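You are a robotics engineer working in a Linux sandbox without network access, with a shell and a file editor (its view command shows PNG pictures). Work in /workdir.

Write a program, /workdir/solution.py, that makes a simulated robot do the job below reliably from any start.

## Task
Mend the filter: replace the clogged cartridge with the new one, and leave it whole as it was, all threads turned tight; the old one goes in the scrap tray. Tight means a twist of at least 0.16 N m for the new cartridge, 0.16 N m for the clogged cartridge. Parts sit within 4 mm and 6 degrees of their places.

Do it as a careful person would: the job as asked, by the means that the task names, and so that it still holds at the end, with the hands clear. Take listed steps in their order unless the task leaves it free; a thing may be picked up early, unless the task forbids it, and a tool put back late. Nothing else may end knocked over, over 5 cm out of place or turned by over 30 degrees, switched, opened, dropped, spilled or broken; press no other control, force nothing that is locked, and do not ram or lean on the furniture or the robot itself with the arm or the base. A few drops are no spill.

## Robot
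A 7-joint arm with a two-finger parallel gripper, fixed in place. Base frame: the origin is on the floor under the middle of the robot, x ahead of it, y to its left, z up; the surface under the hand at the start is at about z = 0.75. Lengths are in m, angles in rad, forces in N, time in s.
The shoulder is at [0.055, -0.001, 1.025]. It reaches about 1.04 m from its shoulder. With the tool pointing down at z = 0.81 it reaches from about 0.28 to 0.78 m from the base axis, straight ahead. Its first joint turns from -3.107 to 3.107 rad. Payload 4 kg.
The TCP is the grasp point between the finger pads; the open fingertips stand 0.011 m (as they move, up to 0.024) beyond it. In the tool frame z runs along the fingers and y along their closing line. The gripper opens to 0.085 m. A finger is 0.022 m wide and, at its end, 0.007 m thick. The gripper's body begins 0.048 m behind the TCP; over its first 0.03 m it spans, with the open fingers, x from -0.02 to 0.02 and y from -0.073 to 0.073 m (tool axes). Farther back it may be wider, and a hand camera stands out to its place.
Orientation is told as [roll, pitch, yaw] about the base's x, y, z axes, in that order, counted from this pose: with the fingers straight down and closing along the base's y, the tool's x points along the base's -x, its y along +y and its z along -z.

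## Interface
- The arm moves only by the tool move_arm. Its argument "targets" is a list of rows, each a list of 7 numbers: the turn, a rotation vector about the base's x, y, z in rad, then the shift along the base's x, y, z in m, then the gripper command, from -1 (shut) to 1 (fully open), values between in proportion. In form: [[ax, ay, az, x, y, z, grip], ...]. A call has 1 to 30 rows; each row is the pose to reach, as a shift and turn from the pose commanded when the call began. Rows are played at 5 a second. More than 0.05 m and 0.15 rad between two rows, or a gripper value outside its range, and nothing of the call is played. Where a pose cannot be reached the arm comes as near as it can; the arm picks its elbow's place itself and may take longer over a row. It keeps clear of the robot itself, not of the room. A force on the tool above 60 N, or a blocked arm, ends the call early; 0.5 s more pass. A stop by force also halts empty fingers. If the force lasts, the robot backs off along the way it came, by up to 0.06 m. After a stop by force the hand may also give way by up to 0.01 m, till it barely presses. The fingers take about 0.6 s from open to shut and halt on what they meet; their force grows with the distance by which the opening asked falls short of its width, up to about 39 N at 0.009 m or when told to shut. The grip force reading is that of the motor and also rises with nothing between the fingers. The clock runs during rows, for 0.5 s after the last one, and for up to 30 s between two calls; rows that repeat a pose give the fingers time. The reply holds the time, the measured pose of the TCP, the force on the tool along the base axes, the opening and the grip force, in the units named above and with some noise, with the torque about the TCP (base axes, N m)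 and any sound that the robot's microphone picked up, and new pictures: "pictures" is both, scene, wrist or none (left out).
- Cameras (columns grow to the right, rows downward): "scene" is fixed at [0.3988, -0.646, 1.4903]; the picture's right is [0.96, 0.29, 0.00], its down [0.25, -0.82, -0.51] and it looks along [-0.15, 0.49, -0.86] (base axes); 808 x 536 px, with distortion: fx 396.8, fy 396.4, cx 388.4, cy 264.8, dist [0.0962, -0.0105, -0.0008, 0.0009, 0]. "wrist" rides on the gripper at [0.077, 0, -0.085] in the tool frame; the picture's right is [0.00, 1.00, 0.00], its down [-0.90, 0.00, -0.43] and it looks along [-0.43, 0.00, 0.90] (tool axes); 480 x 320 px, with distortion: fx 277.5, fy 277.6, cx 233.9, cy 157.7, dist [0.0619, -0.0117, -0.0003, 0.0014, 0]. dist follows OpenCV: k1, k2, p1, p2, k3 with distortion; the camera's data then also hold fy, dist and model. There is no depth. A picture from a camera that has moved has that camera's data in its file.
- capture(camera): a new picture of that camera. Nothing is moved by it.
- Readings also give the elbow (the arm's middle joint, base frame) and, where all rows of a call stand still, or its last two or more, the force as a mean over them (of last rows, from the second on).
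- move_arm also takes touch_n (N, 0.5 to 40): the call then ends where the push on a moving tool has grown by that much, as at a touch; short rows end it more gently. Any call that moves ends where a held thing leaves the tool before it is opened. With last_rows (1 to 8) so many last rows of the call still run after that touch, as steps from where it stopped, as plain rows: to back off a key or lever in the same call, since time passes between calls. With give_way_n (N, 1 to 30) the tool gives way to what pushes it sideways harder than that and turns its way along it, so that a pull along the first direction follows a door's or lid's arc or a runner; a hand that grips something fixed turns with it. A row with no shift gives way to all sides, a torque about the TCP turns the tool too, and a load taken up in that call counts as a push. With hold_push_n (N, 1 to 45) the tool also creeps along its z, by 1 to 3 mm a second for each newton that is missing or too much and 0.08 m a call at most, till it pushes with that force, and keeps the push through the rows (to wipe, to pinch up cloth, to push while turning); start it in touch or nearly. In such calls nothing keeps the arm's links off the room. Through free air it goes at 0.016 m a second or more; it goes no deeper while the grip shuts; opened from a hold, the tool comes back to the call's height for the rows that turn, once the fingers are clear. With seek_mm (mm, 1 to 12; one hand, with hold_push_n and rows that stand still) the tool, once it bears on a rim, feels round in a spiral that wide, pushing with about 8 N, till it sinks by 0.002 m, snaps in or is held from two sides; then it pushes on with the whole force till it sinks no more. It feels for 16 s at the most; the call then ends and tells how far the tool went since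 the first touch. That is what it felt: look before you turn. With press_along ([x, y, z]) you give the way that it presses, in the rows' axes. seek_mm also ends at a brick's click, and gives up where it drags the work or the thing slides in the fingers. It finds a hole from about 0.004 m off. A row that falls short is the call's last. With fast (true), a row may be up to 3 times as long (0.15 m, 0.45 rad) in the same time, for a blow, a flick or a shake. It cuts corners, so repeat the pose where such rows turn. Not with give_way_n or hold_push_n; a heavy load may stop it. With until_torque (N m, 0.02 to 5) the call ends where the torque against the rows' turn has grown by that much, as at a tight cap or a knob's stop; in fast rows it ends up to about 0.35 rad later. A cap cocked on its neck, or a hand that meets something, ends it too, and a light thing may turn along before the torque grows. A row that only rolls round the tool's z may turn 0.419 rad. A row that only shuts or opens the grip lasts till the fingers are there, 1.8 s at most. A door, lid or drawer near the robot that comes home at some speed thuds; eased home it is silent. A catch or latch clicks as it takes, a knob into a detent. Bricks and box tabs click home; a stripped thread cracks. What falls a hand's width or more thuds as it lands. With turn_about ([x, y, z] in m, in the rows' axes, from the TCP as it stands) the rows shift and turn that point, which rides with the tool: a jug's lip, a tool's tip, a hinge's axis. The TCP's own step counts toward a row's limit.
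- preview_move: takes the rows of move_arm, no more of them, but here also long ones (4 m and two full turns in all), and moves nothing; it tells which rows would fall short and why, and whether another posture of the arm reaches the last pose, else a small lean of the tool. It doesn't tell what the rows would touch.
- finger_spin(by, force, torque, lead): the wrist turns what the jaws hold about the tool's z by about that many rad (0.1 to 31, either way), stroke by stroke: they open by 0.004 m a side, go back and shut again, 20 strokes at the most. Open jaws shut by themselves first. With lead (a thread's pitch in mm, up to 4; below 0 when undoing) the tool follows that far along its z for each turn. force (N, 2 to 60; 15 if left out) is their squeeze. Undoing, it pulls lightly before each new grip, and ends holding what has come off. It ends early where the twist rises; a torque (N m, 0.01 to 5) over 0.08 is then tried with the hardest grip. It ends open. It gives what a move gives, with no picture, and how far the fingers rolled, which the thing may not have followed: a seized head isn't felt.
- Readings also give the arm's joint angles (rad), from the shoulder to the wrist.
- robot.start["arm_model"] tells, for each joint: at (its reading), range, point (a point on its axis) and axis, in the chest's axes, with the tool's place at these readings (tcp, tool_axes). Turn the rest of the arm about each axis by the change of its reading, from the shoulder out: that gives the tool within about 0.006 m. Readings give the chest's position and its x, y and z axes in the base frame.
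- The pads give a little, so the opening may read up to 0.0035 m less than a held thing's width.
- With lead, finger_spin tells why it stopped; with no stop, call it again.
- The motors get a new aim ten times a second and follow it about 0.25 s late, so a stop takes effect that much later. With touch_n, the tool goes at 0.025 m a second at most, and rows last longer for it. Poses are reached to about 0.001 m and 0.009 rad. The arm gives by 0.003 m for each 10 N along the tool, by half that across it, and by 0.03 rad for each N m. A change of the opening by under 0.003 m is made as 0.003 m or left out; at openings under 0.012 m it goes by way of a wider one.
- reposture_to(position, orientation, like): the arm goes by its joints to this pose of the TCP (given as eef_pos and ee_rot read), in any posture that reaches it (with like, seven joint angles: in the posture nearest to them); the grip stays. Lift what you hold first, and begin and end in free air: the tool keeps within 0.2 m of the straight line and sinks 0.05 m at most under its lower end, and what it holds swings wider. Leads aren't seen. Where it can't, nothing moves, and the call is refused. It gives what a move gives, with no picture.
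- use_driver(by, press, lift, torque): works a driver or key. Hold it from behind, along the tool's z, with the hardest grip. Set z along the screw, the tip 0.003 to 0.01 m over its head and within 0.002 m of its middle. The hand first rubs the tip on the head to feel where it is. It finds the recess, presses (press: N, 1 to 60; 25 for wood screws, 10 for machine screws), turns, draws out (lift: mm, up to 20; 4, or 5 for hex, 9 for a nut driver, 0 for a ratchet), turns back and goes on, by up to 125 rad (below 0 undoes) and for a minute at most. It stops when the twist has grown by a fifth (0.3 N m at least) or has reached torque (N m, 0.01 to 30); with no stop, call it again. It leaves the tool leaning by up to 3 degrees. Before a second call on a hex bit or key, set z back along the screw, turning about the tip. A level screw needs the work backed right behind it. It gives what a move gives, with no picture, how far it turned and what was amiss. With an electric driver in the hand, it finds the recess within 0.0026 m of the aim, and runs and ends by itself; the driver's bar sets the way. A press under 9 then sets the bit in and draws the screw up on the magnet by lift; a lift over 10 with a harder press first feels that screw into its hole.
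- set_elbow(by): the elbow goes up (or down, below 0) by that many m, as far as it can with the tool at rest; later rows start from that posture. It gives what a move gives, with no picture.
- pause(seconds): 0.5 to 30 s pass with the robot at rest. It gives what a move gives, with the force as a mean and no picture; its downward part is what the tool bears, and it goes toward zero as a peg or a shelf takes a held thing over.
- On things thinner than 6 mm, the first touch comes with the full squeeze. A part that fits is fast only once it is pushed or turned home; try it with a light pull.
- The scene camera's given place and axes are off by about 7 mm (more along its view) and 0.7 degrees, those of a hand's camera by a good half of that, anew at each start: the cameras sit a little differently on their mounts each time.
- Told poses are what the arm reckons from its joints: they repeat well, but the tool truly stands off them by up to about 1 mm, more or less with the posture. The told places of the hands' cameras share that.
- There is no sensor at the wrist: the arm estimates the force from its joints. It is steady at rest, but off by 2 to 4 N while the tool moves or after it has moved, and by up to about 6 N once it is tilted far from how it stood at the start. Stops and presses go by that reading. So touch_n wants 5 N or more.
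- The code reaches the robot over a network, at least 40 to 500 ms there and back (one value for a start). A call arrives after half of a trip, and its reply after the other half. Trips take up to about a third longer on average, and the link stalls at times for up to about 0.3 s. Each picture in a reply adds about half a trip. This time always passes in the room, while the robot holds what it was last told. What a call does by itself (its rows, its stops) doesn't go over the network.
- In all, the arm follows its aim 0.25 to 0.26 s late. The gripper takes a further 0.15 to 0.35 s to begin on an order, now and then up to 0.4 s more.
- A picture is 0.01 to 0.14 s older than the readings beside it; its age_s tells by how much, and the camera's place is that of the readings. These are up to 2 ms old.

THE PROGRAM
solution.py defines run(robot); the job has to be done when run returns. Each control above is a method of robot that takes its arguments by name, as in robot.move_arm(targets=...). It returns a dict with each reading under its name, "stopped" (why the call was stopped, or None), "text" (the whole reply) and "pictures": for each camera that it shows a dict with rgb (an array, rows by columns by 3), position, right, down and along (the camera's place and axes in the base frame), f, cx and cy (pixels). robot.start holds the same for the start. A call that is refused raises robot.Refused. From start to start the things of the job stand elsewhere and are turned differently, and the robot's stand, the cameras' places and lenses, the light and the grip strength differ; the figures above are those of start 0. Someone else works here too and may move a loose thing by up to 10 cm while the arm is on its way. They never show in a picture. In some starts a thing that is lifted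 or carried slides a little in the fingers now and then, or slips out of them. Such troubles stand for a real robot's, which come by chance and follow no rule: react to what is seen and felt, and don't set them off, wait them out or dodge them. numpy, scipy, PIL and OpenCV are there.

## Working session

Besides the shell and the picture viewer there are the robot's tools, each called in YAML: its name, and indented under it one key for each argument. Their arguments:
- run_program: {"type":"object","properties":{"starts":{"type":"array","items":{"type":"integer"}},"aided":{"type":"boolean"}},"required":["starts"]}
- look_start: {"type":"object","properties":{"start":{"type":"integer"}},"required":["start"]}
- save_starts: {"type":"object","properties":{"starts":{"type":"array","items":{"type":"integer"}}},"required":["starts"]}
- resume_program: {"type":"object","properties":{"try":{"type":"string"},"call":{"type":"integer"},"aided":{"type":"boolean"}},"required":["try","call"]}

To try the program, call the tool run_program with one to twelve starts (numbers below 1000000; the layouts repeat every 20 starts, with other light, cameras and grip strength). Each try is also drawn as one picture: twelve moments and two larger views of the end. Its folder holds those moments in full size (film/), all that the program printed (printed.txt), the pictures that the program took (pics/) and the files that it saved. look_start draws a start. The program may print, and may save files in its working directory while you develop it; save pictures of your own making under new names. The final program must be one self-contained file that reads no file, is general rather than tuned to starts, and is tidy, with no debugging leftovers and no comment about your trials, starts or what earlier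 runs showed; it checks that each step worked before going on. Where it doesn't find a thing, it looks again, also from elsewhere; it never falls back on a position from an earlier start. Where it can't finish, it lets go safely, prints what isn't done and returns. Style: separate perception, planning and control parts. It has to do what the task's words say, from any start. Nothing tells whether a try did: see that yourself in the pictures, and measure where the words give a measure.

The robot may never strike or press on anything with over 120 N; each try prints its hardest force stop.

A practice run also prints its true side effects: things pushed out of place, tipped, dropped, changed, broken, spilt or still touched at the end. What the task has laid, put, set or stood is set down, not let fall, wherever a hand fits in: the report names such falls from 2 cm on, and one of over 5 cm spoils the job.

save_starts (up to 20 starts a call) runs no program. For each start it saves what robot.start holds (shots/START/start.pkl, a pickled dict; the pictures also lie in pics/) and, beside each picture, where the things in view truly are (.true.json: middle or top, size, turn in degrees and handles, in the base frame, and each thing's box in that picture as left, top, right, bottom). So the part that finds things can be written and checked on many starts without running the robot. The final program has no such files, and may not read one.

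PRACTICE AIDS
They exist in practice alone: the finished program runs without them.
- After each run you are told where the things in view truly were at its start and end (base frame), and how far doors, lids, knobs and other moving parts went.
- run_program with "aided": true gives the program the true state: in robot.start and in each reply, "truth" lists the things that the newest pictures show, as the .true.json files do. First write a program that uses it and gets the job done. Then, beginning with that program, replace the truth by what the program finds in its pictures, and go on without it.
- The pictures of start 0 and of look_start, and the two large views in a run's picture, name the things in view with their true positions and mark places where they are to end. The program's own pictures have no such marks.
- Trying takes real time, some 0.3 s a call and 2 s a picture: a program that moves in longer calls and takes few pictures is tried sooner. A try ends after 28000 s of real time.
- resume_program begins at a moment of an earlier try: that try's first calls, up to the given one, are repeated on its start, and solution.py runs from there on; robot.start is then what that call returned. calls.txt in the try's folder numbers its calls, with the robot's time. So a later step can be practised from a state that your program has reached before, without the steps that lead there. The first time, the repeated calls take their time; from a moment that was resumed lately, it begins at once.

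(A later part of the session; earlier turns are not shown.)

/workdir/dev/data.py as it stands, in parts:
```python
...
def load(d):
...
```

```bash
cd /workdir; cat src/c_kin.py; sed -n 1,330p src/b_perc.py
```

```text
# =============================================================================
# Planning
# =============================================================================

TOP_GRIP = CARTRIDGE_LENGTH - 0.021     # TCP above the foot when held from above
KNOB_GRIP = LID_HEIGHT - 0.001
TOP_GRIP_TILT = 0.15                    # up to this tilt a part counts as held from above
MAX_STANDING_TILT = np.radians(72)      # up to this the hand can stand a cartridge up
STAND_OFF = 0.05                        # straight run-in before a side grasp


def arm_posture(p, R):
    """Wrist, elbow and joint angles of the elbow-up posture, for one pose or many."""
    z = R[..., 2]
    wrist = p - HAND_LENGTH * z
    span = np.linalg.norm(wrist - SHOULDER, axis=-1)
    d = np.clip(span, 0.15, UPPER_ARM + FOREARM - 1e-4)
    line = unit(wrist - SHOULDER)
    side = unit(np.cross(UP, line))
    rise = np.arccos((UPPER_ARM ** 2 + d ** 2 - FOREARM ** 2) / (2 * UPPER_ARM * d))[..., None]
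    upper = np.cos(rise) * line + np.sin(rise) * np.cross(line, side)
    elbow = SHOULDER + UPPER_ARM * upper
    fore = unit(wrist - elbow)
    hinge = unit(np.cross(fore, z))

    def angle(a, b, about):
        return np.arctan2((np.cross(a, b) * about).sum(-1), (a * b).sum(-1))

    joints = np.stack([azimuth(wrist), angle(UP, upper, side), np.zeros_like(d),
                       angle(upper, fore, side), -angle(side, hinge, fore),
                       angle(fore, z, hinge), -angle(np.cross(z, hinge), R[..., 0], z)], -1)
    return span, wrist, elbow, joints


def strain(p, R, free_roll=False):
    """0 for an easy pose, rising to 1 where the arm is at one of its limits."""
    span, _, _, q = arm_posture(p, R)
    ramps = [(span - 0.67) / (MAX_REACH - 0.67), (0.36 - span) / 0.08,
             (np.abs(q[..., 4]) - 1.6) / 0.8, (0.6 - q[..., 5]) / 0.3,
             (q[..., 5] - 1.7) / 0.25, (np.abs(q[..., 6]) - 2.2) / 0.55]
    return np.maximum(np.max(ramps[:-1] if free_roll else ramps, axis=0), 0.0)


def within_reach(pose, margin=0.008):
    """The pose, drawn in towards the robot if the wrist would be too far out."""
    offset = pose.wrist - SHOULDER
    allowed = np.sqrt(max((MAX_REACH - margin) ** 2 - offset[2] ** 2, 0.04))
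    excess = np.hypot(*offset[:2]) - allowed
    return pose.shifted(-max(excess, 0.0) * bearing(azimuth(pose.wrist)))


def camera_pose(eye, heading, lean):
    """Tool pose that puts the hand camera at the given point."""
    R = tool_axes(heading, lean)
    return Pose(eye - R @ CAMERA_AT, R)


def looking_at(target, distance, heading, lean=0.0):
    R = tool_axes(heading, lean)
    return camera_pose(target - distance * R @ CAMERA_AXIS, heading, lean)


def route(a, b, roll=None):
    """Poses from a to b.

    Given the last joint's reading at a, the hand turns the way that keeps that joint off
    its stop; else it turns the short way.
    """
    (swing_a, heading_a), (swing_b, heading_b) = swing_and_heading(a.R), swing_and_heading(b.R)
    expected = 0.0
    if roll is not None:
        expected = arm_posture(b.p, b.R)[3][6] - roll + wrap(azimuth(b.wrist) - azimuth(a.wrist))
    change = expected + wrap(heading_b - heading_a - expected)
    count = int(max(np.linalg.norm(b.p - a.p) / 0.03, abs(change) / 0.12,
                    np.linalg.norm(swing_b - swing_a) / 0.12)) + 1
    poses = []
    for t in np.arange(1, count) / count:
        R = turn(swing_a + t * (swing_b - swing_a)) @ tool_axes(heading_a + t * change)
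        poses.append(within_reach(Pose(a.p + t * (b.p - a.p), R), margin=0.0))
    return poses + [b]


# =============================================================================
# Perception
# =============================================================================

SLIDE = np.eye(6)[[0, 1]]               # freedoms of a round thing on the table
SLIDE_AND_TURN = np.eye(6)[[0, 1, 5]]
SHIFT, FREE = np.eye(6)[:3], np.eye(6)
LEAST_FIT, SURE_FIT = 0.9, 1.3           # scores of a cartridge's fit, 2 at the most
MOUNT_SPREAD = np.array([0.003] * 3 + [0.006] * 3)


def ramp(value, low, high):
    return np.clip((value - low) / (high - low), 0.0, 1.0)


def lookup(image, pixels):
    """Interpolated image values at an array of pixel positions of any shape."""
    flat = pixels.reshape(-1, 2).astype(np.float32)
    padded = np.concatenate([flat, np.zeros((-len(flat) % 512 + 512, 2), np.float32)])
    values = cv2.remap(image, padded.reshape(-1, 512, 2), None, cv2.INTER_LINEAR,
                       borderMode=cv2.BORDER_REPLICATE)
    return values.reshape(len(padded), -1)[:len(flat)].reshape(pixels.shape[:-1] + image.shape[2:])


@dataclass
class Optics:
    """What has been learnt about a camera: its mounting error and its hue of clay."""
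    mount: np.ndarray
    clay_hue: float = 19.0


class View:
    """One picture with its camera's geometry and its maps of materials."""

    def __init__(self, picture, optics, tool=None, opening=MAX_OPENING):
        self.optics, self.tool = optics, tool
        self.rgb = cv2.GaussianBlur(np.asarray(picture["rgb"], np.float32) / 255, (0, 0), 0.7)
        self.told = Pose(np.asarray(picture["position"], float),
                         np.array([picture[k] for k in ("right", "down", "along")], float).T)
        self.focal = np.array([picture["f"], picture.get("fy", picture["f"])], float)
        self.centre = np.array([picture["cx"], picture["cy"]], float)
        self.dist = np.asarray(picture.get("dist", np.zeros(5)), float)
        self.clear = np.zeros(self.rgb.shape[:2], np.float32)
        self.clear[2:-2, 2:-2] = 1.0
        self._maps = {}
        if tool is not None:
            self._hide_fingers(opening)

    def _hide_fingers(self, opening):
        tip = fingertip_depth(opening) + 0.003
        for side in (-1, 1):
            for half, inner, outer, back, front in ((0.014, -0.002, 0.014, -0.03, tip),
                                                    (0.021, 0.002, 0.045, -0.05, tip - 0.036)):
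                self.hide(self.tool.place(np.array(
                    [[x, side * (opening / 2 + y), z]
                     for x in (-half, half) for y in (inner, outer) for z in (back, front)])))

    def hide(self, points):
        """Disregards what lies behind the convex body with these corners."""
        cv2.fillConvexPoly(self.clear, self.hull(points), 0.0)

    def part(self, points, within):
        """The view of only what is within, or without, the outline of a convex body."""
        view = copy(self)
        mask = cv2.fillConvexPoly(np.zeros_like(self.clear), self.hull(points), 1.0)
        view.clear = self.clear * (mask if within else 1 - mask)
        return view

    def hull(self, points):
        pixels = np.clip(self.project(points), -4000, 4000)
        return cv2.convexHull(np.round(pixels).astype(np.int32))

    def camera(self, mount=None):
        mount = self.optics.mount if mount is None else mount
        return self.told.compose(Pose(mount[:3], turn(mount[3:])))

    def project(self, points, mount=None):
        camera = self.camera(mount)
        local = (points - camera.p) @ camera.R
        flat = local[..., :2] / np.maximum(local[..., 2:], 1e-3)
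        x, y = flat[..., 0], flat[..., 1]
        k1, k2, p1, p2, k3 = self.dist
        r2 = np.minimum(x * x + y * y, 4.0)
        radial = 1 + r2 * (k1 + r2 * (k2 + r2 * k3))
        bent = np.stack([x * radial + 2 * p1 * x * y + p2 * (r2 + 2 * x * x),
                         y * radial + 2 * p2 * x * y + p1 * (r2 + 2 * y * y)], -1)
        return bent * self.focal + self.centre

    def on_level(self, pixel, z):
        """The point at height z that a pixel shows."""
        bent = (np.asarray(pixel, float) - self.centre) / self.focal
        flat = cv2.undistortPoints(bent.reshape(1, 1, 2), np.eye(3), self.dist).ravel()
        camera = self.camera()
        ray = camera.R @ np.append(flat, 1.0)
        return camera.p + ray * (z - camera.p[2]) / min(ray[2], -1e-3)

    def sample(self, material, points):
        """How much the points look like the material, and which of them are in view."""
        pixels = self.project(points)
        return lookup(self.material(material), pixels), lookup(self.clear, pixels) > 0.9

    def material(self, name):
        key = (name, self.optics.clay_hue)
        if key not in self._maps:
            self._maps[key] = self._classify(name).astype(np.float32)
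        return self._maps[key]

    def _classify(self, name):
        hue, saturation, value = cv2.split(cv2.cvtColor(self.rgb, cv2.COLOR_RGB2HSV))
        hue = (hue + 180) % 360 - 180
        red, _, blue = cv2.split(self.rgb)
        clay_hue, light = self.optics.clay_hue, np.percentile(value, 90)
        yellowish = ramp(hue, clay_hue + 2.5, clay_hue + 6.5)
        pale = ramp(saturation * value / (value + 0.1), 0.42, 0.16)
        if name == "hue":
            return hue
        if name == "clay":
            return ramp(hue, 5, 10) * (1 - yellowish) * ramp(saturation, 0.4, 0.55)
        if name == "smooth clay":
            shade = np.log(value + 0.1)
            slope = np.hypot(*np.gradient(cv2.GaussianBlur(shade, (0, 0), 1.0)))
            return self.material("clay") * ramp(slope, 0.025, 0.008)
        if name == "wood":
            return yellowish * ramp(hue, 54, 46) * saturation * np.sqrt(value / light)
        if name == "blue":
            return ramp((blue - red) / (blue + red + 0.1), -0.03, 0.12)
        if name == "grey":
            return pale
        if name == "white":
            return pale * ramp(value / light, 0.3, 0.7)
        if name == "brown":
            return ramp(hue, clay_hue + 1, clay_hue + 6) * ramp(saturation, 0.3, 0.45)
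        if name == "dark brown":
            return self.material("brown") * ramp(value / light, 0.95, 0.55)
        raise ValueError(name)


# A shape is a list of convex pieces, each a material and the piece's corner points.
# A piece with no material is not sought; it only blots out the edges that meet it.
def cartridge_shape(material):
    arc = np.linspace(0, np.pi / 2, 5)
    rounded = [ring(BODY_RADIUS - 0.013 * (1 - np.cos(a)),
                    CARTRIDGE_LENGTH - 0.013 * (1 - np.sin(a)), 32) for a in arc]
    return [("blue", np.vstack([ring(CAP_RADIUS, z, 32) for z in (0.0, CAP_LENGTH)])),
            (material, np.vstack([ring(BODY_RADIUS, CAP_LENGTH, 32), *rounded]))]


def rectangle(half, z, steps=(-1, 1)):
    return np.array([[half[0] * a, half[1] * b, z] for a in steps for b in steps
                     if max(abs(a), abs(b)) == 1])


def on_leaflet(across, up):
    """Points of the leaflet's face; its frame has x along the foot and y to the back."""
    across, up = np.broadcast_arrays(across, up)
    return np.stack([across, up * LEAFLET_LEAN, up * LEAFLET_HEIGHT], -1).reshape(-1, 3)


NEW, OLD = "white", "brown"
MATERIALS = {"new": NEW, "old": OLD}
POT_WALL = np.vstack([ring(POT_RADIUS - 0.003, z) for z in (0.02, POT_HEIGHT - 0.01)])
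POT_SHAPE = [("clay", ring(POT_RADIUS, POT_HEIGHT, 96)), (None, POT_WALL)]
LID_SHAPE = [("clay", np.vstack([ring(POT_RADIUS, z, 96) for z in (LID_PLUG, LID_EDGE)]))]
LID_ON_SHAPE = LID_SHAPE + [(None, POT_WALL - UP * (LID_ON_Z - TABLE_Z))]
STUD_SHAPE = [("white", np.vstack([ring(STUD_RADIUS, z, 24) for z in (SEAT_HEIGHT, STUD_HEIGHT)]))]
TRAY_SHAPE = [("grey", np.vstack([rectangle(TRAY_HALF - 0.013, TRAY_HEIGHT) + point
                                  for point in ring(0.011, 0.0, 16)]))]
LEAFLET_SHAPE = [("white", on_leaflet([[-LEAFLET_HALF], [LEAFLET_HALF]], [0.0, 1.0]))]


def outline(view, corners, spacing=3.0):
    """Points along the silhouette of a convex piece, and their outward pixel normals."""
    pixels = view.project(corners)
    order = cv2.convexHull(pixels.astype(np.float32), returnPoints=False).ravel()
    order = np.append(order, order[0])
    sides = np.diff(pixels[order], axis=0)
    run = np.append(0.0, np.cumsum(np.linalg.norm(sides, axis=1)))
    marks = np.linspace(0, run[-1], int(np.clip(run[-1] / spacing, 24, 240)), endpoint=False)
    side = np.searchsorted(run, marks, side="right") - 1
    share = ((marks - run[side]) / (run[side + 1] - run[side]))[:, None]
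    points = corners[order[side]] * (1 - share) + corners[order[side + 1]] * share
    normals = unit(sides[side] @ np.array([[0.0, -1.0], [1.0, 0.0]]))
    outward = ((pixels[order[side]] - pixels[order].mean(0)) * normals).sum(1)
    return points, normals * np.sign(outward)[:, None]


def find_edges(view, shape, pose, width):
    """Seeks the shape's outline in the picture, up to width pixels from where it is expected.

    Gives points of the shape, their normals, the edge pixels and the edges' strengths.
    """
    found = []
    offsets = np.arange(-width - 3.0, width + 3.1, 0.5)
    for material, corners in shape:
        if material is None:
            continue
        points, normals = outline(view, pose.place(corners))
        pixels = view.project(points)
        usable = lookup(view.clear, pixels) > 0.9
        for _, other in shape:
            if other is not corners:
                hull = view.hull(pose.place(other))
                usable &= [cv2.pointPolygonTest(hull, tuple(map(float, q)), True) < -0.5
                           for q in pixels]
        points, normals, pixels = points[usable], normals[usable], pixels[usable]
        if not len(points):
            continue
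        lines = pixels[:, None] + offsets[None, :, None] * normals[:, None]
        colour, kind = lookup(view.rgb, lines), lookup(view.material(material), lines)
        inner, outer = colour[:, 3:-9], colour[:, 9:-3]
        step = np.linalg.norm(inner - outer, axis=-1) / (0.15 + (inner + outer).mean(-1) / 2)
        step *= lookup(view.clear, lines)[:, 6:-6] > 0.9
        score = step * (0.1 + kind[:, :-12]) * (1.1 - 0.8 * kind[:, 12:])
        score *= 1 - 0.5 * (offsets[6:-6] / width) ** 2
        best = score.argmax(1)
        near = np.abs(np.arange(step.shape[1]) - best[:, None]) <= 4
        peak = np.maximum(step - 0.75 * (step * near).max(1, keepdims=True), 0) * near + 1e-9
        edge = (peak * offsets[6:-6]).sum(1) / peak.sum(1)
        found.append((pose.inverse().place(points), normals, pixels + edge[:, None] * normals,
                      ramp(score.max(1), 0.01, 0.12)))
    if not found:
        return np.zeros((0, 3)), np.zeros((0, 2)), np.zeros((0, 2)), np.zeros(0)
    return [np.concatenate(column) for column in zip(*found)]


def misfit(view, edges, pose, mount=None):
    points, normals, pixels, _ = edges
    return ((view.project(pose.place(points), mount) - pixels) * normals).sum(1)


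def fit_outline(views, shape, pose, freedoms, widths=(10, 6, 3, 3)):
    """Moves a shape onto its edges in the views; gives its pose and the share of edges met."""
    for width in widths:
        edges = [find_edges(view, shape, pose, width) for view in views]
        strength = np.concatenate([e[3] for e in edges])
        if len(strength) < 15:
            return pose, 0.0

        def errors(amounts, start=pose, edges=edges):
            trial = start.moved(amounts @ freedoms)
            return np.concatenate([misfit(v, e, trial) for v, e in zip(views, edges)])

        amounts = least_squares(lambda a: np.append(errors(a) * strength, 20 * a),
                                np.zeros(len(freedoms)), loss="cauchy", f_scale=width / 5,
                                x_scale=0.01, max_nfev=30).x
        support = np.mean((np.abs(errors(amounts)) < 1.5) & (strength > 0.3))
        pose = pose.moved(amounts @ freedoms)
    return pose, float(support)


def grid(centre, half, step):
    steps = np.arange(-half, half + step / 2, step)
    return np.asarray(centre)[:2] + np.stack(np.meshgrid(steps, steps), -1).reshape(-1, 2)


def mean_look(views, material, points):
    """Mean likeness to the material over the last axis of points; nan if mostly unseen."""
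    total = count = 0.0
    for view in views:
        values, seen = view.sample(material, points)
        total, count = total + (values * seen).sum(-1), count + seen.sum(-1)
    return np.where(count >= 0.5 * points.shape[-2], total / np.maximum(count, 1), np.nan)


def contrast(views, material, inside, outside):
    """How much more the inside points show the material than the outside ones."""
    return np.nan_to_num(mean_look(views, material, inside) - mean_look(views, material, outside))


def best_match(views, material, inside, outside, places, yaws=(0.0,), z=TABLE_Z):
    """The pose at which the inside points show the material and the outside ones do not."""
    best, best_score = None, 0.0
    origins = at_height(places, z)[:, None]
    for yaw in yaws if len(places) else ():
        axes = turn(UP * yaw).T
        score = contrast(views, material, origins + inside @ axes, origins + outside @ axes)
        if score.max() > best_score:
            best, best_score = upright(places[score.argmax()], z, yaw), float(score.max())
    return best, best_score


def guess_disc(views, z, near, within):
    """Rough place of a clay disc as wide as the pot whose top edge is at height z."""
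    places = grid(near, within, 0.012)
    places = places[apart(places, SHOULDER) < 0.85]
    inside = np.vstack([ring(r, 0.0, 12) for r in (0.045, 0.083)])
    return best_match(views, "clay", inside, ring(0.112, 0.0, 24), places, z=z)


def find_round(views, shape, z, near, within, least=0.55):
    """The lid or the open pot with its foot at height z, or None."""
    top = z + shape[0][1][:, 2].max()
    guess, score = guess_disc(views, top, near, within)
    if score < 0.3:
        return None
    closer, _ = best_match(views, "clay", ring(POT_RADIUS - 0.005, 0.0),
                           ring(POT_RADIUS + 0.006, 0.0), grid(guess.p, 0.033, 0.003), z=top)
    pose, support = fit_outline(views, shape, upright((closer or guess).p, z), SLIDE, (6, 4, 3))
    note('round', support, **{'pot' if shape is POT_SHAPE else 'lid': pose})
    return pose if support > least else None


def looks_covered(view, pot):
    """Whether clay is seen all along the line where a cartridge would stand in the pot."""
    heights = np.linspace(SEAT_HEIGHT, SEAT_HEIGHT + CARTRIDGE_LENGTH, 8)
    clay = mean_look([view], "clay", pot.place(np.array([ring(0.008, z, 8) for z in heights])))
    note('covered', np.sort(clay))
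    return np.sort(np.nan_to_num(clay))[0] > 0.4


def guess_lid(views, pot):
    """Rough poses of the lid: flat on the table, flat on the pot, and leaning on the pot."""
    inside = np.vstack([ring(r, LID_EDGE, 16) for r in (0.06, 0.075, 0.088)])
    edge = ring(POT_RADIUS, LID_EDGE)
    guesses = []
    for z, within in ((TABLE_Z, 0.5), (RIM_Z - LID_PLUG / 2, POT_RADIUS)):
        places = grid(pot.p, within, 0.005)
        places = places[mean_look(views, "clay", at_height(places, z)[:, None] + inside[::6]) > 0.6]
        guesses.append(best_match(views, "smooth clay", inside, edge, places, z=z)[0])
    leaning = []
    for tilt in np.radians(np.arange(48, 76, 4)):
        R = turn([0.0, tilt, 0.0])
        low = np.array([POT_RADIUS + POT_HEIGHT / np.tan(tilt), 0.0, 0.0])
        lid = Pose(low - POT_RADIUS * R[:, 0], R)
        spun, score = best_match(views, "smooth clay", lid.place(inside), lid.place(edge),
                                 pot.p[None], np.radians(np.arange(0, 360, 3)))
        leaning.append((score, spun and spun.compose(lid)))
    guesses.append(max(leaning, key=lambda guess: guess[0])[1])
    return [guess for guess in guesses if guess]
```

```bash
cd /workdir; sed -n 330,600p src/b_perc.py; cat dev/suffix.py; cat dev/inject.py; cat dev/lg.py; cat dev/pics.py
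```

```text
    return [guess for guess in guesses if guess]


def find_lid(views, pot, prior=None):
    """The lid, however it lies, or None; with a prior it is sought near that alone."""
    fits, widths = [], (10, 6, 4, 3, 3)
    for guess in [prior] if prior else guess_lid(views, pot):
        options = [(FREE, 0.0), (SHIFT, 0.08), (SLIDE, 0.12)]
        for freedoms, bonus in options if stands(guess) else options[:1]:
            pose, support = fit_outline(views, LID_SHAPE, guess, freedoms, widths)
            face = mean_look(views, "smooth clay", pose.place(ring(0.07, LID_EDGE + 0.005)))
            rim = apart(pose.p, pot.p) < 0.015 and not looks_covered(views[0], pot)
            if face > 0.5 and not rim:
                fits.append((support + bonus, pose))
    score, pose = max(fits, key=lambda fit: fit[0], default=(0.0, None))
    note('lid', *[f[0] for f in fits], lid=pose)
    return pose if score > 0.6 else None


def find_stud(views, near, within):
    """The pot's pose as given by its bare stud on the washer, or None."""
    washer = ring(WASHER_RADIUS - 0.004, SEAT_HEIGHT, 12)
    guess, score = best_match(views, "grey", washer, ring(WASHER_RADIUS + 0.011, SEAT_HEIGHT, 12),
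                              grid(near, within, 0.003))
    if score < 0.4:
        return None
    pot, support = fit_outline(views, STUD_SHAPE, guess, SLIDE, (6, 4, 3, 3))
    tip = contrast(views, "white", pot.place(ring(STUD_RADIUS / 2, STUD_HEIGHT, 8)), pot.place(washer))
    note('stud', score, support, tip, pot=pot)
    return pot if support > 0.6 and tip > 0.2 else None


def calibrate(views, lid):
    """Learns the hand camera's mounting error from several views of the lid."""
    optics = views[0].optics
    hues = [values[seen] for values, seen in
            (view.sample("hue", lid.place(ring(0.07, LID_EDGE))) for view in views)]
    optics.clay_hue = float(np.median(np.concatenate(hues)))
    for width in (14, 6, 3):
        edges = [find_edges(view, LID_ON_SHAPE, lid, width) for view in views]

        def errors(x, start=lid, edges=edges):
            trial = start.moved(x[6:] @ SLIDE)
            return np.concatenate([misfit(v, e, trial, x[:6]) * e[3] for v, e in zip(views, edges)])

        def robust(x, scale=width / 5, errors=errors):
            error = errors(x)
            return np.append(error / np.sqrt(1 + (error / scale) ** 2), 2 * x[:6] / MOUNT_SPREAD)

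        x = least_squares(robust, np.append(optics.mount, [0.0, 0.0]), x_scale=0.003).x
        support = np.mean(np.abs(errors(x)) < 1.0)
        optics.mount, lid = x[:6], lid.moved(x[6:] @ SLIDE)
    return lid, float(support)


def find_tray(views, places):
    steps = (-1, -0.5, 0, 0.5, 1)
    inside = np.vstack([rectangle(TRAY_HALF - margin, TRAY_HEIGHT, steps)
                        for margin in (0.012, 0.035)])
    outside = rectangle(TRAY_HALF + 0.012, TRAY_HEIGHT, steps)
    places = places[mean_look(views, "grey", at_height(places, TABLE_Z)[:, None] + inside) > 0.4]
    guess, score = best_match(views, "grey", inside, outside, places, np.radians(range(0, 180, 10)))
    if score < 0.3:
        return None
    fits = [fit_outline(views, TRAY_SHAPE, guess.moved(np.eye(6)[5] * yaw), SLIDE_AND_TURN)
            for yaw in (0.0, np.pi / 2)]
    tray, support = max(fits, key=lambda fit: fit[1])
    note('tray', support, tray=tray)
    return tray if support > 0.4 else None


def find_leaflet(views, pot):
    across, up = np.linspace(-0.19, 0.19, 9), np.linspace(0.05, 0.6, 5)
    sides = np.array([[-1.0], [1.0]])
    inside = np.vstack([on_leaflet(across, 0.03), on_leaflet(sides * (LEAFLET_HALF - 0.01), up)])
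    outside = np.vstack([on_leaflet(across, 0.0) - [0.0, 0.02, 0.0],
                         on_leaflet(sides * (LEAFLET_HALF + 0.02), up)])
    places = grid(pot.p, 0.5, 0.015)
    places = places[mean_look(views, "white", at_height(places, TABLE_Z)[:, None]
                              + ring(0.02, 0.0, 8)) > 0.15]
    yaws = azimuth(pot.p) - np.pi / 2 + np.radians(np.arange(-75, 76, 5))
    guess, score = best_match(views, "white", inside, outside, places, yaws)
    if score < 0.3:
        return None
    leaflet, support = fit_outline(views, LEAFLET_SHAPE, guess, SLIDE_AND_TURN)
    note('leaflet', support)
    return leaflet if support > 0.35 else None


def likeness(views, shape, pose):
    """How well the pieces' materials fill the shape's silhouette and end at it."""
    scores = []
    for view in views:
        masks = [cv2.fillConvexPoly(np.zeros(view.clear.shape, np.uint8),
                                    view.hull(pose.place(corners)), 1) for _, corners in shape]
        whole = np.max(masks, axis=0)
        size = int(np.sqrt(whole.sum()) / 6) * 2 + 3
        around = (cv2.dilate(whole, np.ones((size, size), np.uint8)) > whole) & (view.clear > 0)
        own = [(mask > np.sum(masks, axis=0) - mask) & (view.clear > 0) for mask in masks]
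        if min(mask.sum() for mask in own) >= 8 and around.any():
            scores.append(np.mean([view.material(name)[mask].mean()
                                   - 0.5 * view.material(name)[around].mean()
                                   for (name, _), mask in zip(shape, own)]))
    return float(np.mean(scores)) if scores else 0.0


def blue_spots(view):
    count, _, stats, centres = cv2.connectedComponentsWithStats(
        ((view.material("blue") > 0.5) & (view.clear > 0)).astype(np.uint8))
    return [centres[i] for i in range(1, count) if stats[i, cv2.CC_STAT_AREA] >= 8]


def guess_cartridge(view, shape, spot, tilt, floor):
    """The likeliest cartridge of this tilt on the floor whose cap shows at the spot."""
    leant = turn([0.0, tilt, 0.0])
    foot_z = floor - min((corners @ leant.T)[:, 2].min() for _, corners in shape)
    towards = view.camera().p - view.on_level(spot, floor + 0.02)
    guesses = []
    for yaw in np.radians(np.arange(0, 360, 15)) if tilt else [0.0]:
        R = turn(UP * yaw) @ leant
        axis = R[:, 2]
        seen = axis * CAP_LENGTH / 2 + 0.018 * unit(towards - (towards @ axis) * axis)
        pose = Pose(view.on_level(spot, foot_z + seen[2]) - seen, R)
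        guesses.append((likeness([view], shape, pose), pose))
    return max(guesses, key=lambda guess: guess[0])


def guess_standing(views, material, allowed, count=5):
    """Likely places of a standing cartridge whose cap is hidden under it or in the shade."""
    top = CARTRIDGE_LENGTH - 0.01
    inside = np.vstack([ring(0.016, top, 8), np.outer([0.04, 0.06, 0.08, top], UP)])
    places = at_height(grid(views[0].camera().p, 0.6, 0.006), TABLE_Z)
    places = places[allowed(places + UP * 0.05)]
    score = sum(contrast([view], "dark brown" if material == OLD else material,
                         places[:, None] + inside, places[:, None] + ring(0.033, top, 12))
                for view in views)
    guesses = []
    while len(guesses) < count and score.max(initial=0.0) > 0.15:
        guesses.append(upright(places[score.argmax()]))
        score[apart(places, guesses[-1].p) < 0.04] = 0.0
    return guesses


def fit_cartridge(views, material, allowed, floor, prior):
    """The best fit of a cartridge where allowed(points) holds, as a score and a pose.

    It is first sought standing or lying on floor(point), and only then leaning on something.
    """
    shape = cartridge_shape(material)
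    spots = [(view, spot, view.on_level(spot, TABLE_Z + 0.035))
             for view in views for spot in blue_spots(view)]

    def fit(guess, freedoms, penalty=0.0):
        size = np.mean([v.focal[0] / np.linalg.norm(v.camera().p - guess.p) for v in views])
        widths = (int(0.016 * size) + 2, int(0.009 * size) + 2, 5, 3, 3)
        pose, support = fit_outline(views, shape, guess, freedoms, widths)
        body = pose.place(np.outer(np.linspace(0.03, 0.09, 6), UP))
        mistaken = (mean_look(views, OLD if material == NEW else NEW, body)
                    > mean_look(views, material, body) + 0.4)
        good = allowed(middle_of(pose)) and support > 0.5 and not mistaken
        return (support + likeness(views, shape, pose) - penalty if good else 0.0), pose

    def fit_at_rest(guess):
        guess = settled(guess, floor(middle_of(guess)))
        return fit(guess, SLIDE if stands(guess) else SLIDE_AND_TURN)

    def guesses(tilts, count):
        found = [guess_cartridge(view, shape, spot, tilt, floor(point))
                 for view, spot, point in spots if allowed(point) for tilt in np.radians(tilts)]
        return [pose for _, pose in sorted(found, key=lambda guess: -guess[0])[:count]]

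    def best(fits):
        return sorted(fits, key=lambda fit: -fit[0])[:3]

    priors = [prior] if prior and allowed(middle_of(prior)) else []
    fits = best([fit_at_rest(guess) for guess in priors + guesses((0, 92), 5)])
    if fits and fits[0][0] > SURE_FIT:
        others = [fits[0][1]]
    else:
        fits = best(fits + [fit_at_rest(guess) for guess in guess_standing(views, material, allowed)])
        others = [pose for _, pose in fits] + guesses((20, 40, 60, 75, 110), 6)
    fits += [fit(guess, FREE, 0.15 if len(views) > 1 else 0.35) for guess in priors + others]
    score, pose = max(fits, key=lambda fit: fit[0], default=(0.0, None))
    note('cartridge', score, len(fits), **{'cart' if material == NEW else 'old': pose})
    return score, pose


def find_cartridge(views, name, layout):
    """The new or the old cartridge on the table or loose in the open pot, or None.

    One view does not tell the distance of a cartridge that leans on something.
    """
    pot, other = layout.pot, layout.old if name == "new" else layout.new
    regions = {False: np.vstack([ring(POT_FOOT_RADIUS, 0.0), ring(POT_RADIUS, POT_HEIGHT)]),
               True: ring(BOWL_RADII[-1], POT_HEIGHT)}
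    fits = []
    for in_pot in (False, True) if layout.lid_is_aside else (False,):
        def allowed(points, in_pot=in_pot):
            return ((layout.in_pot(points) == in_pot) & (table_margin(layout.table, points) > -0.05)
                    & (other is None or cartridge_gap(other, points) > 0.012))

        parts = [view.part(pot.place(regions[in_pot]), within=in_pot) for view in views]
        fits.append(fit_cartridge(parts, MATERIALS[name], allowed, layout.floor, getattr(layout, name)))
        if fits[-1][0] > SURE_FIT:
            break
    score, pose = max(fits, key=lambda fit: fit[0])
    return pose if score > LEAST_FIT and (len(views) > 1 or not leans(pose)) else None


def find_on_stud(view, name, pot):
    """The cartridge if the view shows it upright on the stud, else None."""
    score, pose = fit_cartridge([view], MATERIALS[name], lambda points: apart(points, pot.p) < 0.006,
                                lambda point: SEAT_Z, upright(pot.p, SEAT_Z))
    return pose if score > LEAST_FIT and stands(pose) else None


def find_held(view, shape, held):
    """The pose in the tool frame of a thing in the fingers, or None.

    It may have slid or swung between the pads; one held crosswise may also sit askew.
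    """
    expected, closing = view.tool.compose(held), view.tool.R[:, 1]
    askew = unit(np.cross(closing, expected.R[:, 2]))
    freedoms = np.vstack([SHIFT, [0, 0, 0, *closing], [0, 0, 0, *askew]])
    near, far = (8, 4, 3), (24, 14, 8, 4, 3)
    fits = []
    for count, widths, bonus in ((3, near, 0.12), (3, far, 0.1), (4, far, 0.05), (5, far, 0.0)):
        pose, support = fit_outline([view], shape, expected, freedoms[:count], widths)
        fits.append((support + bonus, pose))
    score, pose = max(fits, key=lambda fit: fit[0])
    note('held', *[f[0] for f in fits], pose.p - expected.p, **{'lid' if shape is LID_SHAPE else 'cart' if shape[-1][0] == NEW else 'old': pose})
    return view.tool.inverse().compose(pose) if score > 0.6 else None


def find_table(views, pot, things):
    """Corners of the convex part of the table top seen around the pot."""
    step, half = 0.008, 0.64
    places = grid(pot.p, half, step)
    side = int(round(np.sqrt(len(places))))
    total, count = np.zeros(len(places)), np.zeros(len(places))
    for view in views:
        pixels = view.project(at_height(places, TABLE_Z))
        clear = view.clear.copy()
        for corners in things:
            cv2.fillConvexPoly(clear, view.hull(corners), 0.0)
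        seen = lookup(cv2.erode(clear, np.ones((3, 3), np.uint8)), pixels) > 0.9
        total += lookup(view.material("wood"), pixels) * seen
        count += seen
    wood = total / np.maximum(count, 1)
    typical = np.median(wood[(count > 0) & (apart(places, pot.p) < 0.2)])
    mask = (wood > 0.68 * typical) | (apart(places, pot.p) < 0.14)
    mask = cv2.morphologyEx(mask.reshape(side, side).astype(np.uint8), cv2.MORPH_OPEN,
                            np.ones((3, 3), np.uint8))
    labels = cv2.connectedComponents(mask)[1].ravel()
    top = (labels == labels[apart(places, pot.p).argmin()]) & (wood > 0.68 * typical)
    return cv2.convexHull(places[top].astype(np.float32)).reshape(-1, 2).astype(float)



# ---- development logging
import pickle, sys, time
LOG = []; TRUTH = {}; CALLS = [0]
def _tag():
    f, names = sys._getframe(2), []
    while f:
        if f.f_code.co_name not in ('run', '_run', 'play', 'follow', '<module>', 'picture', 'call') and f.f_globals is globals(): names.append(f.f_code.co_name)
        f = f.f_back
    return '/'.join(names[::-1])
def _fmt(v):
    if isinstance(v, np.ndarray): return str(np.round(v * 1e3, 1).tolist()).replace(' ', '')
    if isinstance(v, (float, np.floating)): return '%.3g' % v
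    if isinstance(v, tuple): return ' '.join(map(_fmt, v))
    return str(v)
NOTES = []
def note(tag, *a, **k):
    s = [_fmt(v) for v in a]
    for key, pose in k.items():
        name = {'cart': 'new cartridge', 'before': 'new cartridge', 'lid': 'clay filter lid', 'pot': 'clay filter pot', 'tray': 'scrap tray', 'old': 'clogged cartridge'}[key]
        t = TRUTH.get(name)
        if pose is not None and t and 'centre' in t:
            p = middle_of(pose) if 'cartridge' in name else pose.p
            s.append(key + '_err' + _fmt((p - t['centre'])[:3 if 'cartridge' in name else 2]))
            if 'cartridge' in name: s.append('tilt %.0f/%.0f' % (np.degrees(np.arccos(pose.R[2, 2])), t['tilt']))
    NOTES.append('%d %s %s' % (CALLS[0], tag, ' '.join(s)))
class Logged:
    def __init__(self, robot):
        self._r, self.start, self.Refused = robot, robot.start, robot.Refused
        self._keep('start', 'start', {}, robot.start)
    def _keep(self, tag, name, kw, r):
        for t in r.get('truth') or []: TRUTH[t['name']] = t
        r = dict(r)
        r['pictures'] = {c: dict(p, rgb=cv2.imencode('.png', np.asarray(p['rgb']), [cv2.IMWRITE_PNG_COMPRESSION, 1])[1]) for c, p in (r.get('pictures') or {}).items()}
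        LOG.append((tag, name, kw, r))
    def __getattr__(self, name):
        def call(**kw):
            r = getattr(self._r, name)(**kw); CALLS[0] += 1
            self._keep(_tag(), name, kw, r)
            return r
        return call
_run = run
def run(robot):
    try:
        _run(Logged(robot))
    except Exception:
        import traceback; print(traceback.format_exc()[-900:])
    finally:
        pickle.dump(LOG, open('log2.pkl', 'wb'))
        open('notes.txt', 'w').write('\n'.join(NOTES) + '\n')

# ---- development only: deliberate drops
import sys, zlib
SCENARIOS = __SCEN__
STOP_AFTER = __STOP__
_play = Arm.play
INJ = {}
def _stack():
    f, names = sys._getframe(2), []
    while f:
        names.append(f.f_code.co_name); f = f.f_back
    return names
class Finished(Exception): pass
def play(self, poses, **options):
    if not INJ:
        rng = np.random.default_rng(zlib.crc32(np.asarray(self.robot.start['pictures']['scene']['rgb']).tobytes()))
        INJ.update(rng=rng, todo=SCENARIOS[rng.integers(len(SCENARIOS))])
    rng, todo, st = INJ['rng'], INJ['todo'], _stack()
    wanted = {'old_lift': ['unscrew', 'rise'], 'old_carry': ['put_in_tray', 'hover'], 'new_carry': ['lower_over_stud', 'hover'],
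              'new_down': ['lower_over_stud', 'move'], 'lid_off': ['open_filter', 'set_down'], 'lid_on': ['close_filter', 'set_down', 'travel'],
              'side': ['stand_new_up', 'set_down']}.get(todo)
    if todo == 'lid_on' and 'open_filter' in st: wanted = None
    if wanted and all(w in st for w in wanted) and not (todo == 'new_down' and 'hover' in st) and self.asked == 0.0 and self.width > 0.03 and len(poses) > 4:
        INJ['todo'] = None
        k = int(rng.integers(2, len(poses) - 1))
        if todo == 'lid_off': k = min(k, int(rng.integers(1, 7)))
        off = bearing(rng.uniform(0, 7)) * rng.uniform(0.002, 0.02) if todo in ('old_lift', 'new_down') else np.zeros(3)
        if todo == 'old_lift': poses = [p.shifted(off * (i + 1) / k) for i, p in enumerate(poses[:k])]
        if todo == 'new_down': poses = poses[:k] + [poses[k - 1].shifted(off)]; k += 1
        rows = self.rows(poses[:k] + [poses[k - 1]] * 4)
        for r in rows[k:]: r[6] = 0.6
        self.reading = self.robot.move_arm(targets=rows)
        self.asked = 0.068
        _play(self, [self.pose] * 3)
        print('INJECT', todo, CALLS[0], np.round(poses[k - 1].p, 3), np.round(off, 3))
        if STOP_AFTER: raise Finished()
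        raise Slip('injected')
    return _play(self, poses, **options)
Arm.play = play
if STOP_AFTER:
    def run(robot):
        job = Job(robot)
        try:
            for step in (job.survey, job.stand_new_up, job.open_filter, job.remove_old, job.fit_new, job.close_filter):
                attempt(job, step, (Trouble,))
        except Finished:
            job.recover()
            pot = job.layout.pot
            for roll in (0.0, 2.0, -2.0):
                job.hover(at_height(pot.p, RIM_Z + 0.115) + 0.03 * bearing(azimuth(pot.p) + np.pi + roll), azimuth(pot.p) + np.pi + roll); job.look()
            job.look_around()
            for n, t in TRUTH.items():
                if 'cartridge' in n and 'washer' not in n or 'lid' in n: print(n, np.round(np.array(t['centre']) - pot.p, 3), t['tilt'], t['foot_top_z'])
import pickle,sys,numpy as np
L=pickle.load(open(sys.argv[1]+'/log2.pkl','rb'))
a=int(sys.argv[2]) if len(sys.argv)>2 else 0; b=int(sys.argv[3]) if len(sys.argv)>3 else 10**6
names=sys.argv[4:]
for i,(tag,name,kw,r) in list(enumerate(L))[a:b]:
    keys=['time','eef_pos','ee_rot','force','torque','grip_width','grip_force','stopped']
    skip={'joint angles','elbow','chest position','chest axes','text','truth','pictures','wrist','scene','taken','arm_model','mean force',"joints allow a turn about the tool's z of"}
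    print(i,'/'.join(tag.split('/')[-3:]),name if name!='move_arm' else len(kw['targets']),' '.join(f'{k}={str(v)[:70]}' for k,v in r.items() if k not in skip and v is not None and not k.startswith('stopped in')).replace(', ',',').replace('eef_pos','p').replace('ee_rot','r').replace('grip_','g').replace('force','f').replace('torque','t'))
    for t in r.get('truth',[]) or []:
        if any(n in t['name'] for n in names) and 'centre' in t: print('        ',t['name'],t['centre'],t['yaw'],t['tilt'],t['foot_top_z'])
import pickle,sys,numpy as np,cv2
# pics.py cols scale RUN:call ...
cols=int(sys.argv[1]); sc=float(sys.argv[2]); ims=[]; C={}
import glob
for a in sys.argv[3:]:
    d,i=a.split(':'); d=sorted(glob.glob('/workdir/runs/*'+d))[-1]
    if d not in C: C[d]=pickle.load(open(d+'/log2.pkl','rb'))
    r=C[d][int(i)][3]
    im=cv2.resize(cv2.imdecode(r['pictures']['wrist']['rgb'],1)[:,:,::-1],None,fx=sc,fy=sc,interpolation=cv2.INTER_CUBIC if sc>1 else cv2.INTER_AREA)
    cv2.putText(im,a,(4,14),0,0.45,(0,255,0),1); ims.append(im)
while len(ims)%cols: ims.append(ims[0]*0)
cv2.imwrite('/workdir/dev/a.png',np.vstack([np.hstack(ims[i:i+cols]) for i in range(0,len(ims),cols)]))
```

```bash
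cd /workdir; ls runs | grep 029; python dev/lg.py runs/029_start225 95 116 | cut -c1-330; tail -20 runs/029_start225/notes.txt; cat runs/029_start225/printed.txt
```

```text
029_start211
029_start213
029_start216
029_start220
029_start222
029_start223
029_start224
029_start225
029_start226
029_start227
029_start228
029_start229
95 set_down/lower_onto/feel_towards 15 stopped=stopped in row 11: the f on the tool changed by as much as was ask time=327.4 p=[0.1624,-0.6209,0.8423] r=[0.0,0.0,1.737] f=[-0.7,-1.7,0.1] t=[0.09,0.02,0.19] gwidth=0.0491 gf=25.6
96 set_down/lower_onto/set_opening 3 time=329.0 p=[0.1624,-0.6208,0.8422] r=[0.0,0.0,1.737] f=[-0.6,-1.9,0.0] t=[0.12,0.02,0.19] gwidth=0.0725 gf=0.1
97 set_down/lower_onto/move 6 time=330.9 p=[0.1618,-0.6207,0.9027] r=[0.0,0.004,1.738] f=[0.2,-0.2,-0.3] t=[-0.35,0.19,-0.13] gwidth=0.0725 gf=0.1
98 hover/travel/move 5 time=332.5 p=[0.163,-0.6212,0.9293] r=[0.005,0.0,1.442] f=[0.2,-0.7,-0.4] t=[-0.05,-0.03,0.02] gwidth=0.0725 gf=0.0
99 remove_old/put_in_tray/look capture 
100 attempt/fit_new/set_opening 3 time=334.5 p=[0.1629,-0.6212,0.9293] r=[0.005,0.0,1.442] f=[0.2,-0.7,-0.4] t=[-0.04,-0.03,0.02] gwidth=0.0853 gf=0.1
101 hover/travel/move 11 time=337.4 p=[0.3829,-0.488,1.005] r=[-0.001,0.002,2.163] f=[-0.4,-0.6,0.6] t=[-0.16,-0.1,0.23] gwidth=0.0853 gf=0.1
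102 on_stud/look_into_pot/look capture 
103 take_to_stand/pick_up/set_opening 3 time=339.0 p=[0.3828,-0.488,1.0049] r=[-0.001,0.002,2.163] f=[-0.5,-0.5,0.6] t=[-0.17,-0.12,0.23] gwidth=0.0853 gf=0.1
104 pick_up/travel/move 12 time=342.1 p=[0.5432,-0.4079,0.9112] r=[-0.002,0.0,-2.939] f=[-0.1,-0.3,0.5] t=[0.05,-0.02,0.1] gwidth=0.0853 gf=0.1
105 take_to_stand/pick_up/look capture 
106 take_to_stand/pick_up/set_opening 3 time=343.8 p=[0.5431,-0.4079,0.9111] r=[-0.002,0.0,-2.939] f=[-0.1,-0.3,0.6] t=[0.05,-0.02,0.1] gwidth=0.0853 gf=0.0
107 pick_up/travel/move 5 time=345.4 p=[0.5555,-0.4828,0.9108] r=[0.0,0.0,-3.005] f=[0.4,0.4,-0.6] t=[-0.28,0.19,0.1] gwidth=0.0853 gf=0.0
108 take_to_stand/pick_up/look capture 
109 pick_up/take/move 5 time=347.4 p=[0.5731,-0.4989,0.8765] r=[0.0,0.0,-3.005] f=[-0.1,0.6,-1.2] t=[-0.28,0.09,0.05] gwidth=0.0853 gf=0.0
110 pick_up/take/feel_towards 13 time=350.6 p=[0.572,-0.4995,0.8357] r=[-0.002,-0.002,-3.014] f=[-1.1,-0.4,-0.8] t=[-0.34,-0.13,-0.12] gwidth=0.0853 gf=0.1
111 pick_up/take/set_opening 3 time=352.8 p=[0.5721,-0.4992,0.836] r=[-0.002,-0.002,-3.014] f=[-1.1,0.0,-0.3] t=[-0.16,-0.12,-0.11] gwidth=0.0487 gf=25.2
112 lift/rise/move 4 time=354.2 p=[0.5641,-0.4917,0.8508] r=[-0.002,-0.002,-3.014] f=[0.0,-0.6,-2.1] t=[-0.24,0.18,0.03] gwidth=0.0487 gf=25.0
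113 lift/rise/move 4 time=355.9 p=[0.5623,-0.491,0.8655] r=[-0.002,-0.002,-3.014] f=[0.3,-0.5,-1.8] t=[0.04,0.01,-0.15] gwidth=0.0487 gf=24.6
114 put_aside/check_load/look capture 
115 set_down/travel/move 11 time=359.0 p=[0.5225,-0.4067,0.8672] r=[-0.002,-0.002,-3.005] f=[-0.6,0.9,-3.1] t=[-0.22,0.15,0.01] gwidth=0.0487 gf=24.9
134 held 0.895 0.875 0.819 0.782 [-0.1,0.0,-0.2] cart_err[1.7,-0.6,-1.7] tilt 0/0
136 stud touch [0.5,0.7,-1.2]
140 pull True [0.0,0.0,0.0] [-0.1, 1.5, -4.7]
141 spin 14.1 None [383.4,-486.3,858.1]
142 spin 0.733 the twist at the wrist rose to the torque asked for [382.6,-486.6,858.6]
143 spin 0.035 the twist at the wrist rose to the torque asked for [382.6,-486.5,858.7]
143 wound 18.5
149 round 0.879 pot_err[1.4,-1.1]
149 cartridge 1.33 3 cart_err[1.4,-2.0,-0.5] tilt 0/0
151 round 0.891 pot_err[1.2,-0.8]
151 grasp 0 0 0.085
154 lid 0.985 1.06 1.1 lid_err[1.1,0.0]
156 take 0.000321
160 held 1.12 1.1 1.05 1 [-0.6,-0.8,-0.5] lid_err[0.9,-0.4]
162 down -0.000598
166 covered [1000.0,1000.0,1000.0,1000.0,1000.0,1000.0,1000.0,1000.0]
166 covered [1000.0,1000.0,1000.0,1000.0,1000.0,1000.0,1000.0,1000.0]
166 covered [1000.0,1000.0,1000.0,1000.0,1000.0,1000.0,1000.0,1000.0]
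166 lid 0.99 1.07 1.11 lid_err[1.0,-0.3]
166 final [-0.2,-1.5,132.0]
TROUBLE 112 the rows must be a list of 1 to 30 entries
Done.
```

```bash
cd /workdir; cat runs/029_start220/printed.txt; cat runs/029_start220/notes.txt | tail -40
```

```text
INJECT old_carry 69 [ 0.198 -0.541  1.005] [0. 0. 0.]
TROUBLE 69 injected
TROUBLE 94 the arm did not get where it was sent (out of reach)
TROUBLE 112 the arm did not get where it was sent (out of reach)
TROUBLE 122 the arm did not get where it was sent (out of reach)
TROUBLE 132 the arm did not get where it was sent (out of reach)
Not done: put the clogged cartridge in the scrap tray; screw the new cartridge on tight; put the lid back (the arm did not get where it was sent (out of reach)).
58 spin -1.1 None [302.4,-511.8,863.2]
60 pull True [0.0,0.0,0.0] [-0.1, -1.4, -0.8]
61 spin -1.1 None [301.9,-511.6,863.7]
63 pull True [0.0,0.0,0.0] [0.0, -1.2, -0.1]
64 spin -1.1 None [302.4,-511.3,864.2]
66 pull False [0.3,-0.1,11.6] [2.3, 0.8, -4.6]
69 TROUBLE injected
75 round 0.847 pot_err[0.9,-0.4]
75 cartridge 0 3 old_err[163.2,-11.2,48.5] tilt 0/92
83 tray 0.933
83 cartridge 1.36 4 old_err[1.5,0.3,0.0] tilt 92/92
83 grasp 2.65 67 0.064
86 cartridge 1.39 5 old_err[1.1,-0.3,0.0] tilt 92/92
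88 take 0.000717
92 held 1.04 1.02 0.982 0.922 [1.0,-0.0,-0.8] old_err[1.0,0.1,-1.4] tilt 67/67
92 tray 0.558 tray_err[-14.5,-15.1]
93 elbow [-2.039, 1.012, -1.082, 1.018, -2.295, -1.513, 2.69] [-1.826, 0.829, -0.407, 1.031, -2.838, -1.333, 2.971] None
94 TROUBLE the arm did not get where it was sent (out of reach)
96 held 1.06 1.04 0.981 0.942 [-0.4,-0.7,0.9] old_err[0.8,-0.4,-0.7] tilt 67/67
97 elbow [-2.019, 1.4, -2.04, 0.979, -1.442, -2.049, 3.056] [-2.018, 1.4, -2.04, 0.977, -1.442, -2.049, 3.056] None
100 held 1.03 1.01 0.926 0.904 [2.2,-0.1,0.6] old_err[2.4,-0.9,-0.1] tilt 0/0
102 down 3.06e-05
106 elbow [-2.665, 1.946, -1.855, 1.429, -2.232, -1.333, 1.225] [-2.656, 1.499, -1.164, 1.428, -3.018, -1.045, 1.798] None
109 round 0.85 pot_err[1.0,-0.4]
109 cartridge 0 3 old_err[175.9,5.7,21.5] tilt 0/0
109 grasp 0 0 0.085
111 elbow [-1.592, 1.004, -1.414, 1.023, -2.136, -1.744, 2.59] [-1.293, 0.686, -0.351, 1.042, -2.92, -1.452, 3.012] None
112 TROUBLE the arm did not get where it was sent (out of reach)
117 elbow [-1.717, 1.293, -1.995, 1.203, -1.7, -2.053, 3.067] [-1.717, 1.293, -1.995, 1.203, -1.7, -2.053, 3.067] None
119 round 0.843 pot_err[1.1,-0.3]
119 cartridge 0 3 old_err[177.6,7.0,21.5] tilt 0/0
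119 grasp 0 0 0.085
121 elbow [-1.597, 1.073, -1.574, 1.033, -2.002, -1.824, 2.529] [-1.223, 0.665, -0.208, 1.054, -3.007, -1.435, 3.061] None
122 TROUBLE the arm did not get where it was sent (out of reach)
127 elbow [-1.716, 1.288, -1.988, 1.204, -1.7, -2.051, 3.058] [-1.716, 1.288, -1.988, 1.204, -1.7, -2.051, 3.058] None
129 round 0.841 pot_err[1.1,-0.3]
129 cartridge 0 3 old_err[177.5,6.6,21.5] tilt 0/0
129 grasp 0 0 0.085
131 elbow [-1.599, 1.073, -1.574, 1.033, -2.005, -1.82, 2.534] [-1.367, 0.709, -0.524, 1.045, -2.806, -1.464, 2.941] None
132 TROUBLE the arm did not get where it was sent (out of reach)
```

```bash
cd /workdir; python - <<'E'
import pickle,numpy as np
L=pickle.load(open('runs/029_start220/log2.pkl','rb'))
for i,(tag,name,kw,r) in list(enumerate(L))[78:112]:
    if 'joint angles' in r:
        print(i,'/'.join(tag.split('/')[-3:]),name if name!='move_arm' else len(kw['targets']),r['eef_pos'],r['ee_rot'],r['joint angles'],r['stopped'])
E
python dev/lg.py runs/029_start220 83 84 clogged tray pot | cut -c1-200
```

```text
78 look_around/travel/move 9 [0.4194, -0.333, 1.2185] [0.005, 0.496, 2.403] [-0.778, 0.077, -0.033, 1.347, 0.003, 1.222, 0.007] None
80 look_around/travel/move 9 [0.2948, -0.4965, 1.2146] [-0.005, 0.745, 2.023] [-0.981, 0.056, 0.176, 1.524, -0.052, 0.82, 0.058] None
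82 look_around/travel/move 11 [0.0557, -0.5333, 1.2169] [0.0, 0.592, 1.567] [-1.318, 0.11, 0.312, 1.367, -0.065, 1.08, 0.058] None
84 take_to_stand/pick_up/set_opening 3 [0.0557, -0.5332, 1.217] [0.002, 0.592, 1.567] [-1.316, 0.11, 0.312, 1.367, -0.065, 1.08, 0.056] None
85 pick_up/travel/move 16 [0.1099, -0.4622, 0.8499] [-0.424, 0.408, 1.248] [-1.789, 0.487, -0.136, 2.255, -1.84, 0.279, 1.662] None
87 pick_up/take/move 5 [0.1182, -0.4792, 0.8217] [-0.42, 0.403, 1.272] [-1.703, 0.581, -0.058, 2.215, -1.963, 0.326, 1.791] None
88 pick_up/take/feel_towards 13 [0.1302, -0.4974, 0.7868] [-0.415, 0.407, 1.279] [-1.6, 0.689, 0.028, 2.175, -2.133, 0.389, 1.929] None
89 pick_up/take/set_opening 3 [0.13, -0.4975, 0.7867] [-0.414, 0.405, 1.281] [-1.606, 0.689, 0.021, 2.171, -2.122, 0.38, 1.918] None
90 lift/rise/move 4 [0.1302, -0.498, 0.8024] [-0.414, 0.405, 1.281] [-1.639, 0.649, -0.023, 2.166, -2.047, 0.335, 1.845] None
91 hover/travel/move 17 [0.0135, -0.6009, 0.9293] [0.0, -0.002, 1.503] [-2.039, 1.012, -1.082, 1.018, -2.295, -1.513, 2.69] None
93 hover/travel/raise_elbow set_elbow [0.0135, -0.601, 0.9296] [0.0, 0.0, 1.503] [-1.826, 0.829, -0.407, 1.031, -2.838, -1.333, 2.971] None
94 hover/travel/move 15 [0.0067, -0.6077, 0.9291] [-0.002, 0.0, 2.028] [-2.044, 1.381, -1.925, 0.981, -1.538, -1.97, 3.063] None
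95 lift/rise/move 4 [0.0078, -0.6053, 0.9441] [0.005, 0.005, 2.023] [-2.019, 1.4, -2.04, 0.979, -1.442, -2.049, 3.056] None
97 set_down/travel/raise_elbow set_elbow [0.0078, -0.6054, 0.9445] [0.005, 0.005, 2.023] [-2.018, 1.4, -2.04, 0.977, -1.442, -2.049, 3.056] None
98 set_down/travel/move 30 [0.0876, -0.5336, 0.856] [-0.545, -0.777, 0.586] [-2.505, 1.789, -1.93, 1.456, -2.054, -1.361, 1.445] None
99 set_down/travel/move 10 [0.1104, -0.5111, 0.8302] [-0.007, -1.169, -0.112] [-2.587, 1.974, -1.881, 1.504, -2.164, -1.248, 1.126] None
101 put_aside/set_down/move 3 [0.1095, -0.5099, 0.8297] [-0.008, -1.17, -0.119] [-2.595, 1.976, -1.88, 1.517, -2.159, -1.239, 1.117] None
102 set_down/lower_onto/feel_towards 15 [0.1095, -0.5103, 0.7999] [0.003, -1.175, -0.131] [-2.606, 2.004, -1.824, 1.489, -2.168, -1.22, 1.185] stopped in row 10: the force on the tool changed by as much as was asked; the commanded pose now lies on the row's line, as far along as the tool got
103 set_down/lower_onto/set_opening 3 [0.1095, -0.5102, 0.8] [-0.012, -1.167, -0.115] [-2.606, 2.0, -1.822, 1.494, -2.162, -1.216, 1.185] None
104 set_down/lower_onto/move 7 [0.0544, -0.5026, 0.8238] [-0.012, -1.167, -0.115] [-2.667, 1.951, -1.857, 1.429, -2.232, -1.332, 1.232] None
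105 attempt/remove_old/set_opening 3 [0.0545, -0.5026, 0.8238] [0.004, -1.162, -0.129] [-2.665, 1.946, -1.855, 1.429, -2.232, -1.333, 1.225] None
106 hover/travel/raise_elbow set_elbow [0.0544, -0.5027, 0.8239] [0.003, -1.161, -0.127] [-2.656, 1.499, -1.164, 1.428, -3.018, -1.045, 1.798] None
107 hover/travel/move 30 [0.2273, -0.5092, 0.9722] [-0.353, -0.033, 1.372] [-2.091, 1.035, -1.527, 1.424, -2.299, -1.309, 2.056] None
108 hover/travel/move 13 [0.3035, -0.5132, 1.0045] [0.0, -0.005, 2.025] [-1.592, 1.004, -1.414, 1.023, -2.136, -1.744, 2.59] None
110 take_to_stand/pick_up/set_opening 3 [0.3034, -0.5132, 1.0046] [0.0, -0.005, 2.023] [-1.592, 1.004, -1.414, 1.023, -2.136, -1.744, 2.59] None
111 pick_up/travel/raise_elbow set_elbow [0.3028, -0.5127, 1.0049] [0.0, -0.005, 2.023] [-1.293, 0.686, -0.351, 1.042, -2.92, -1.452, 3.012] None
83 locate/look_around/look capture 
         clay filter pot [0.302, -0.512, 0.82] -135.0 0 [0.75, 0.89]
         clogged cartridge [0.134, -0.495, 0.776] -6.0 92 [0.736, 0.816]
```

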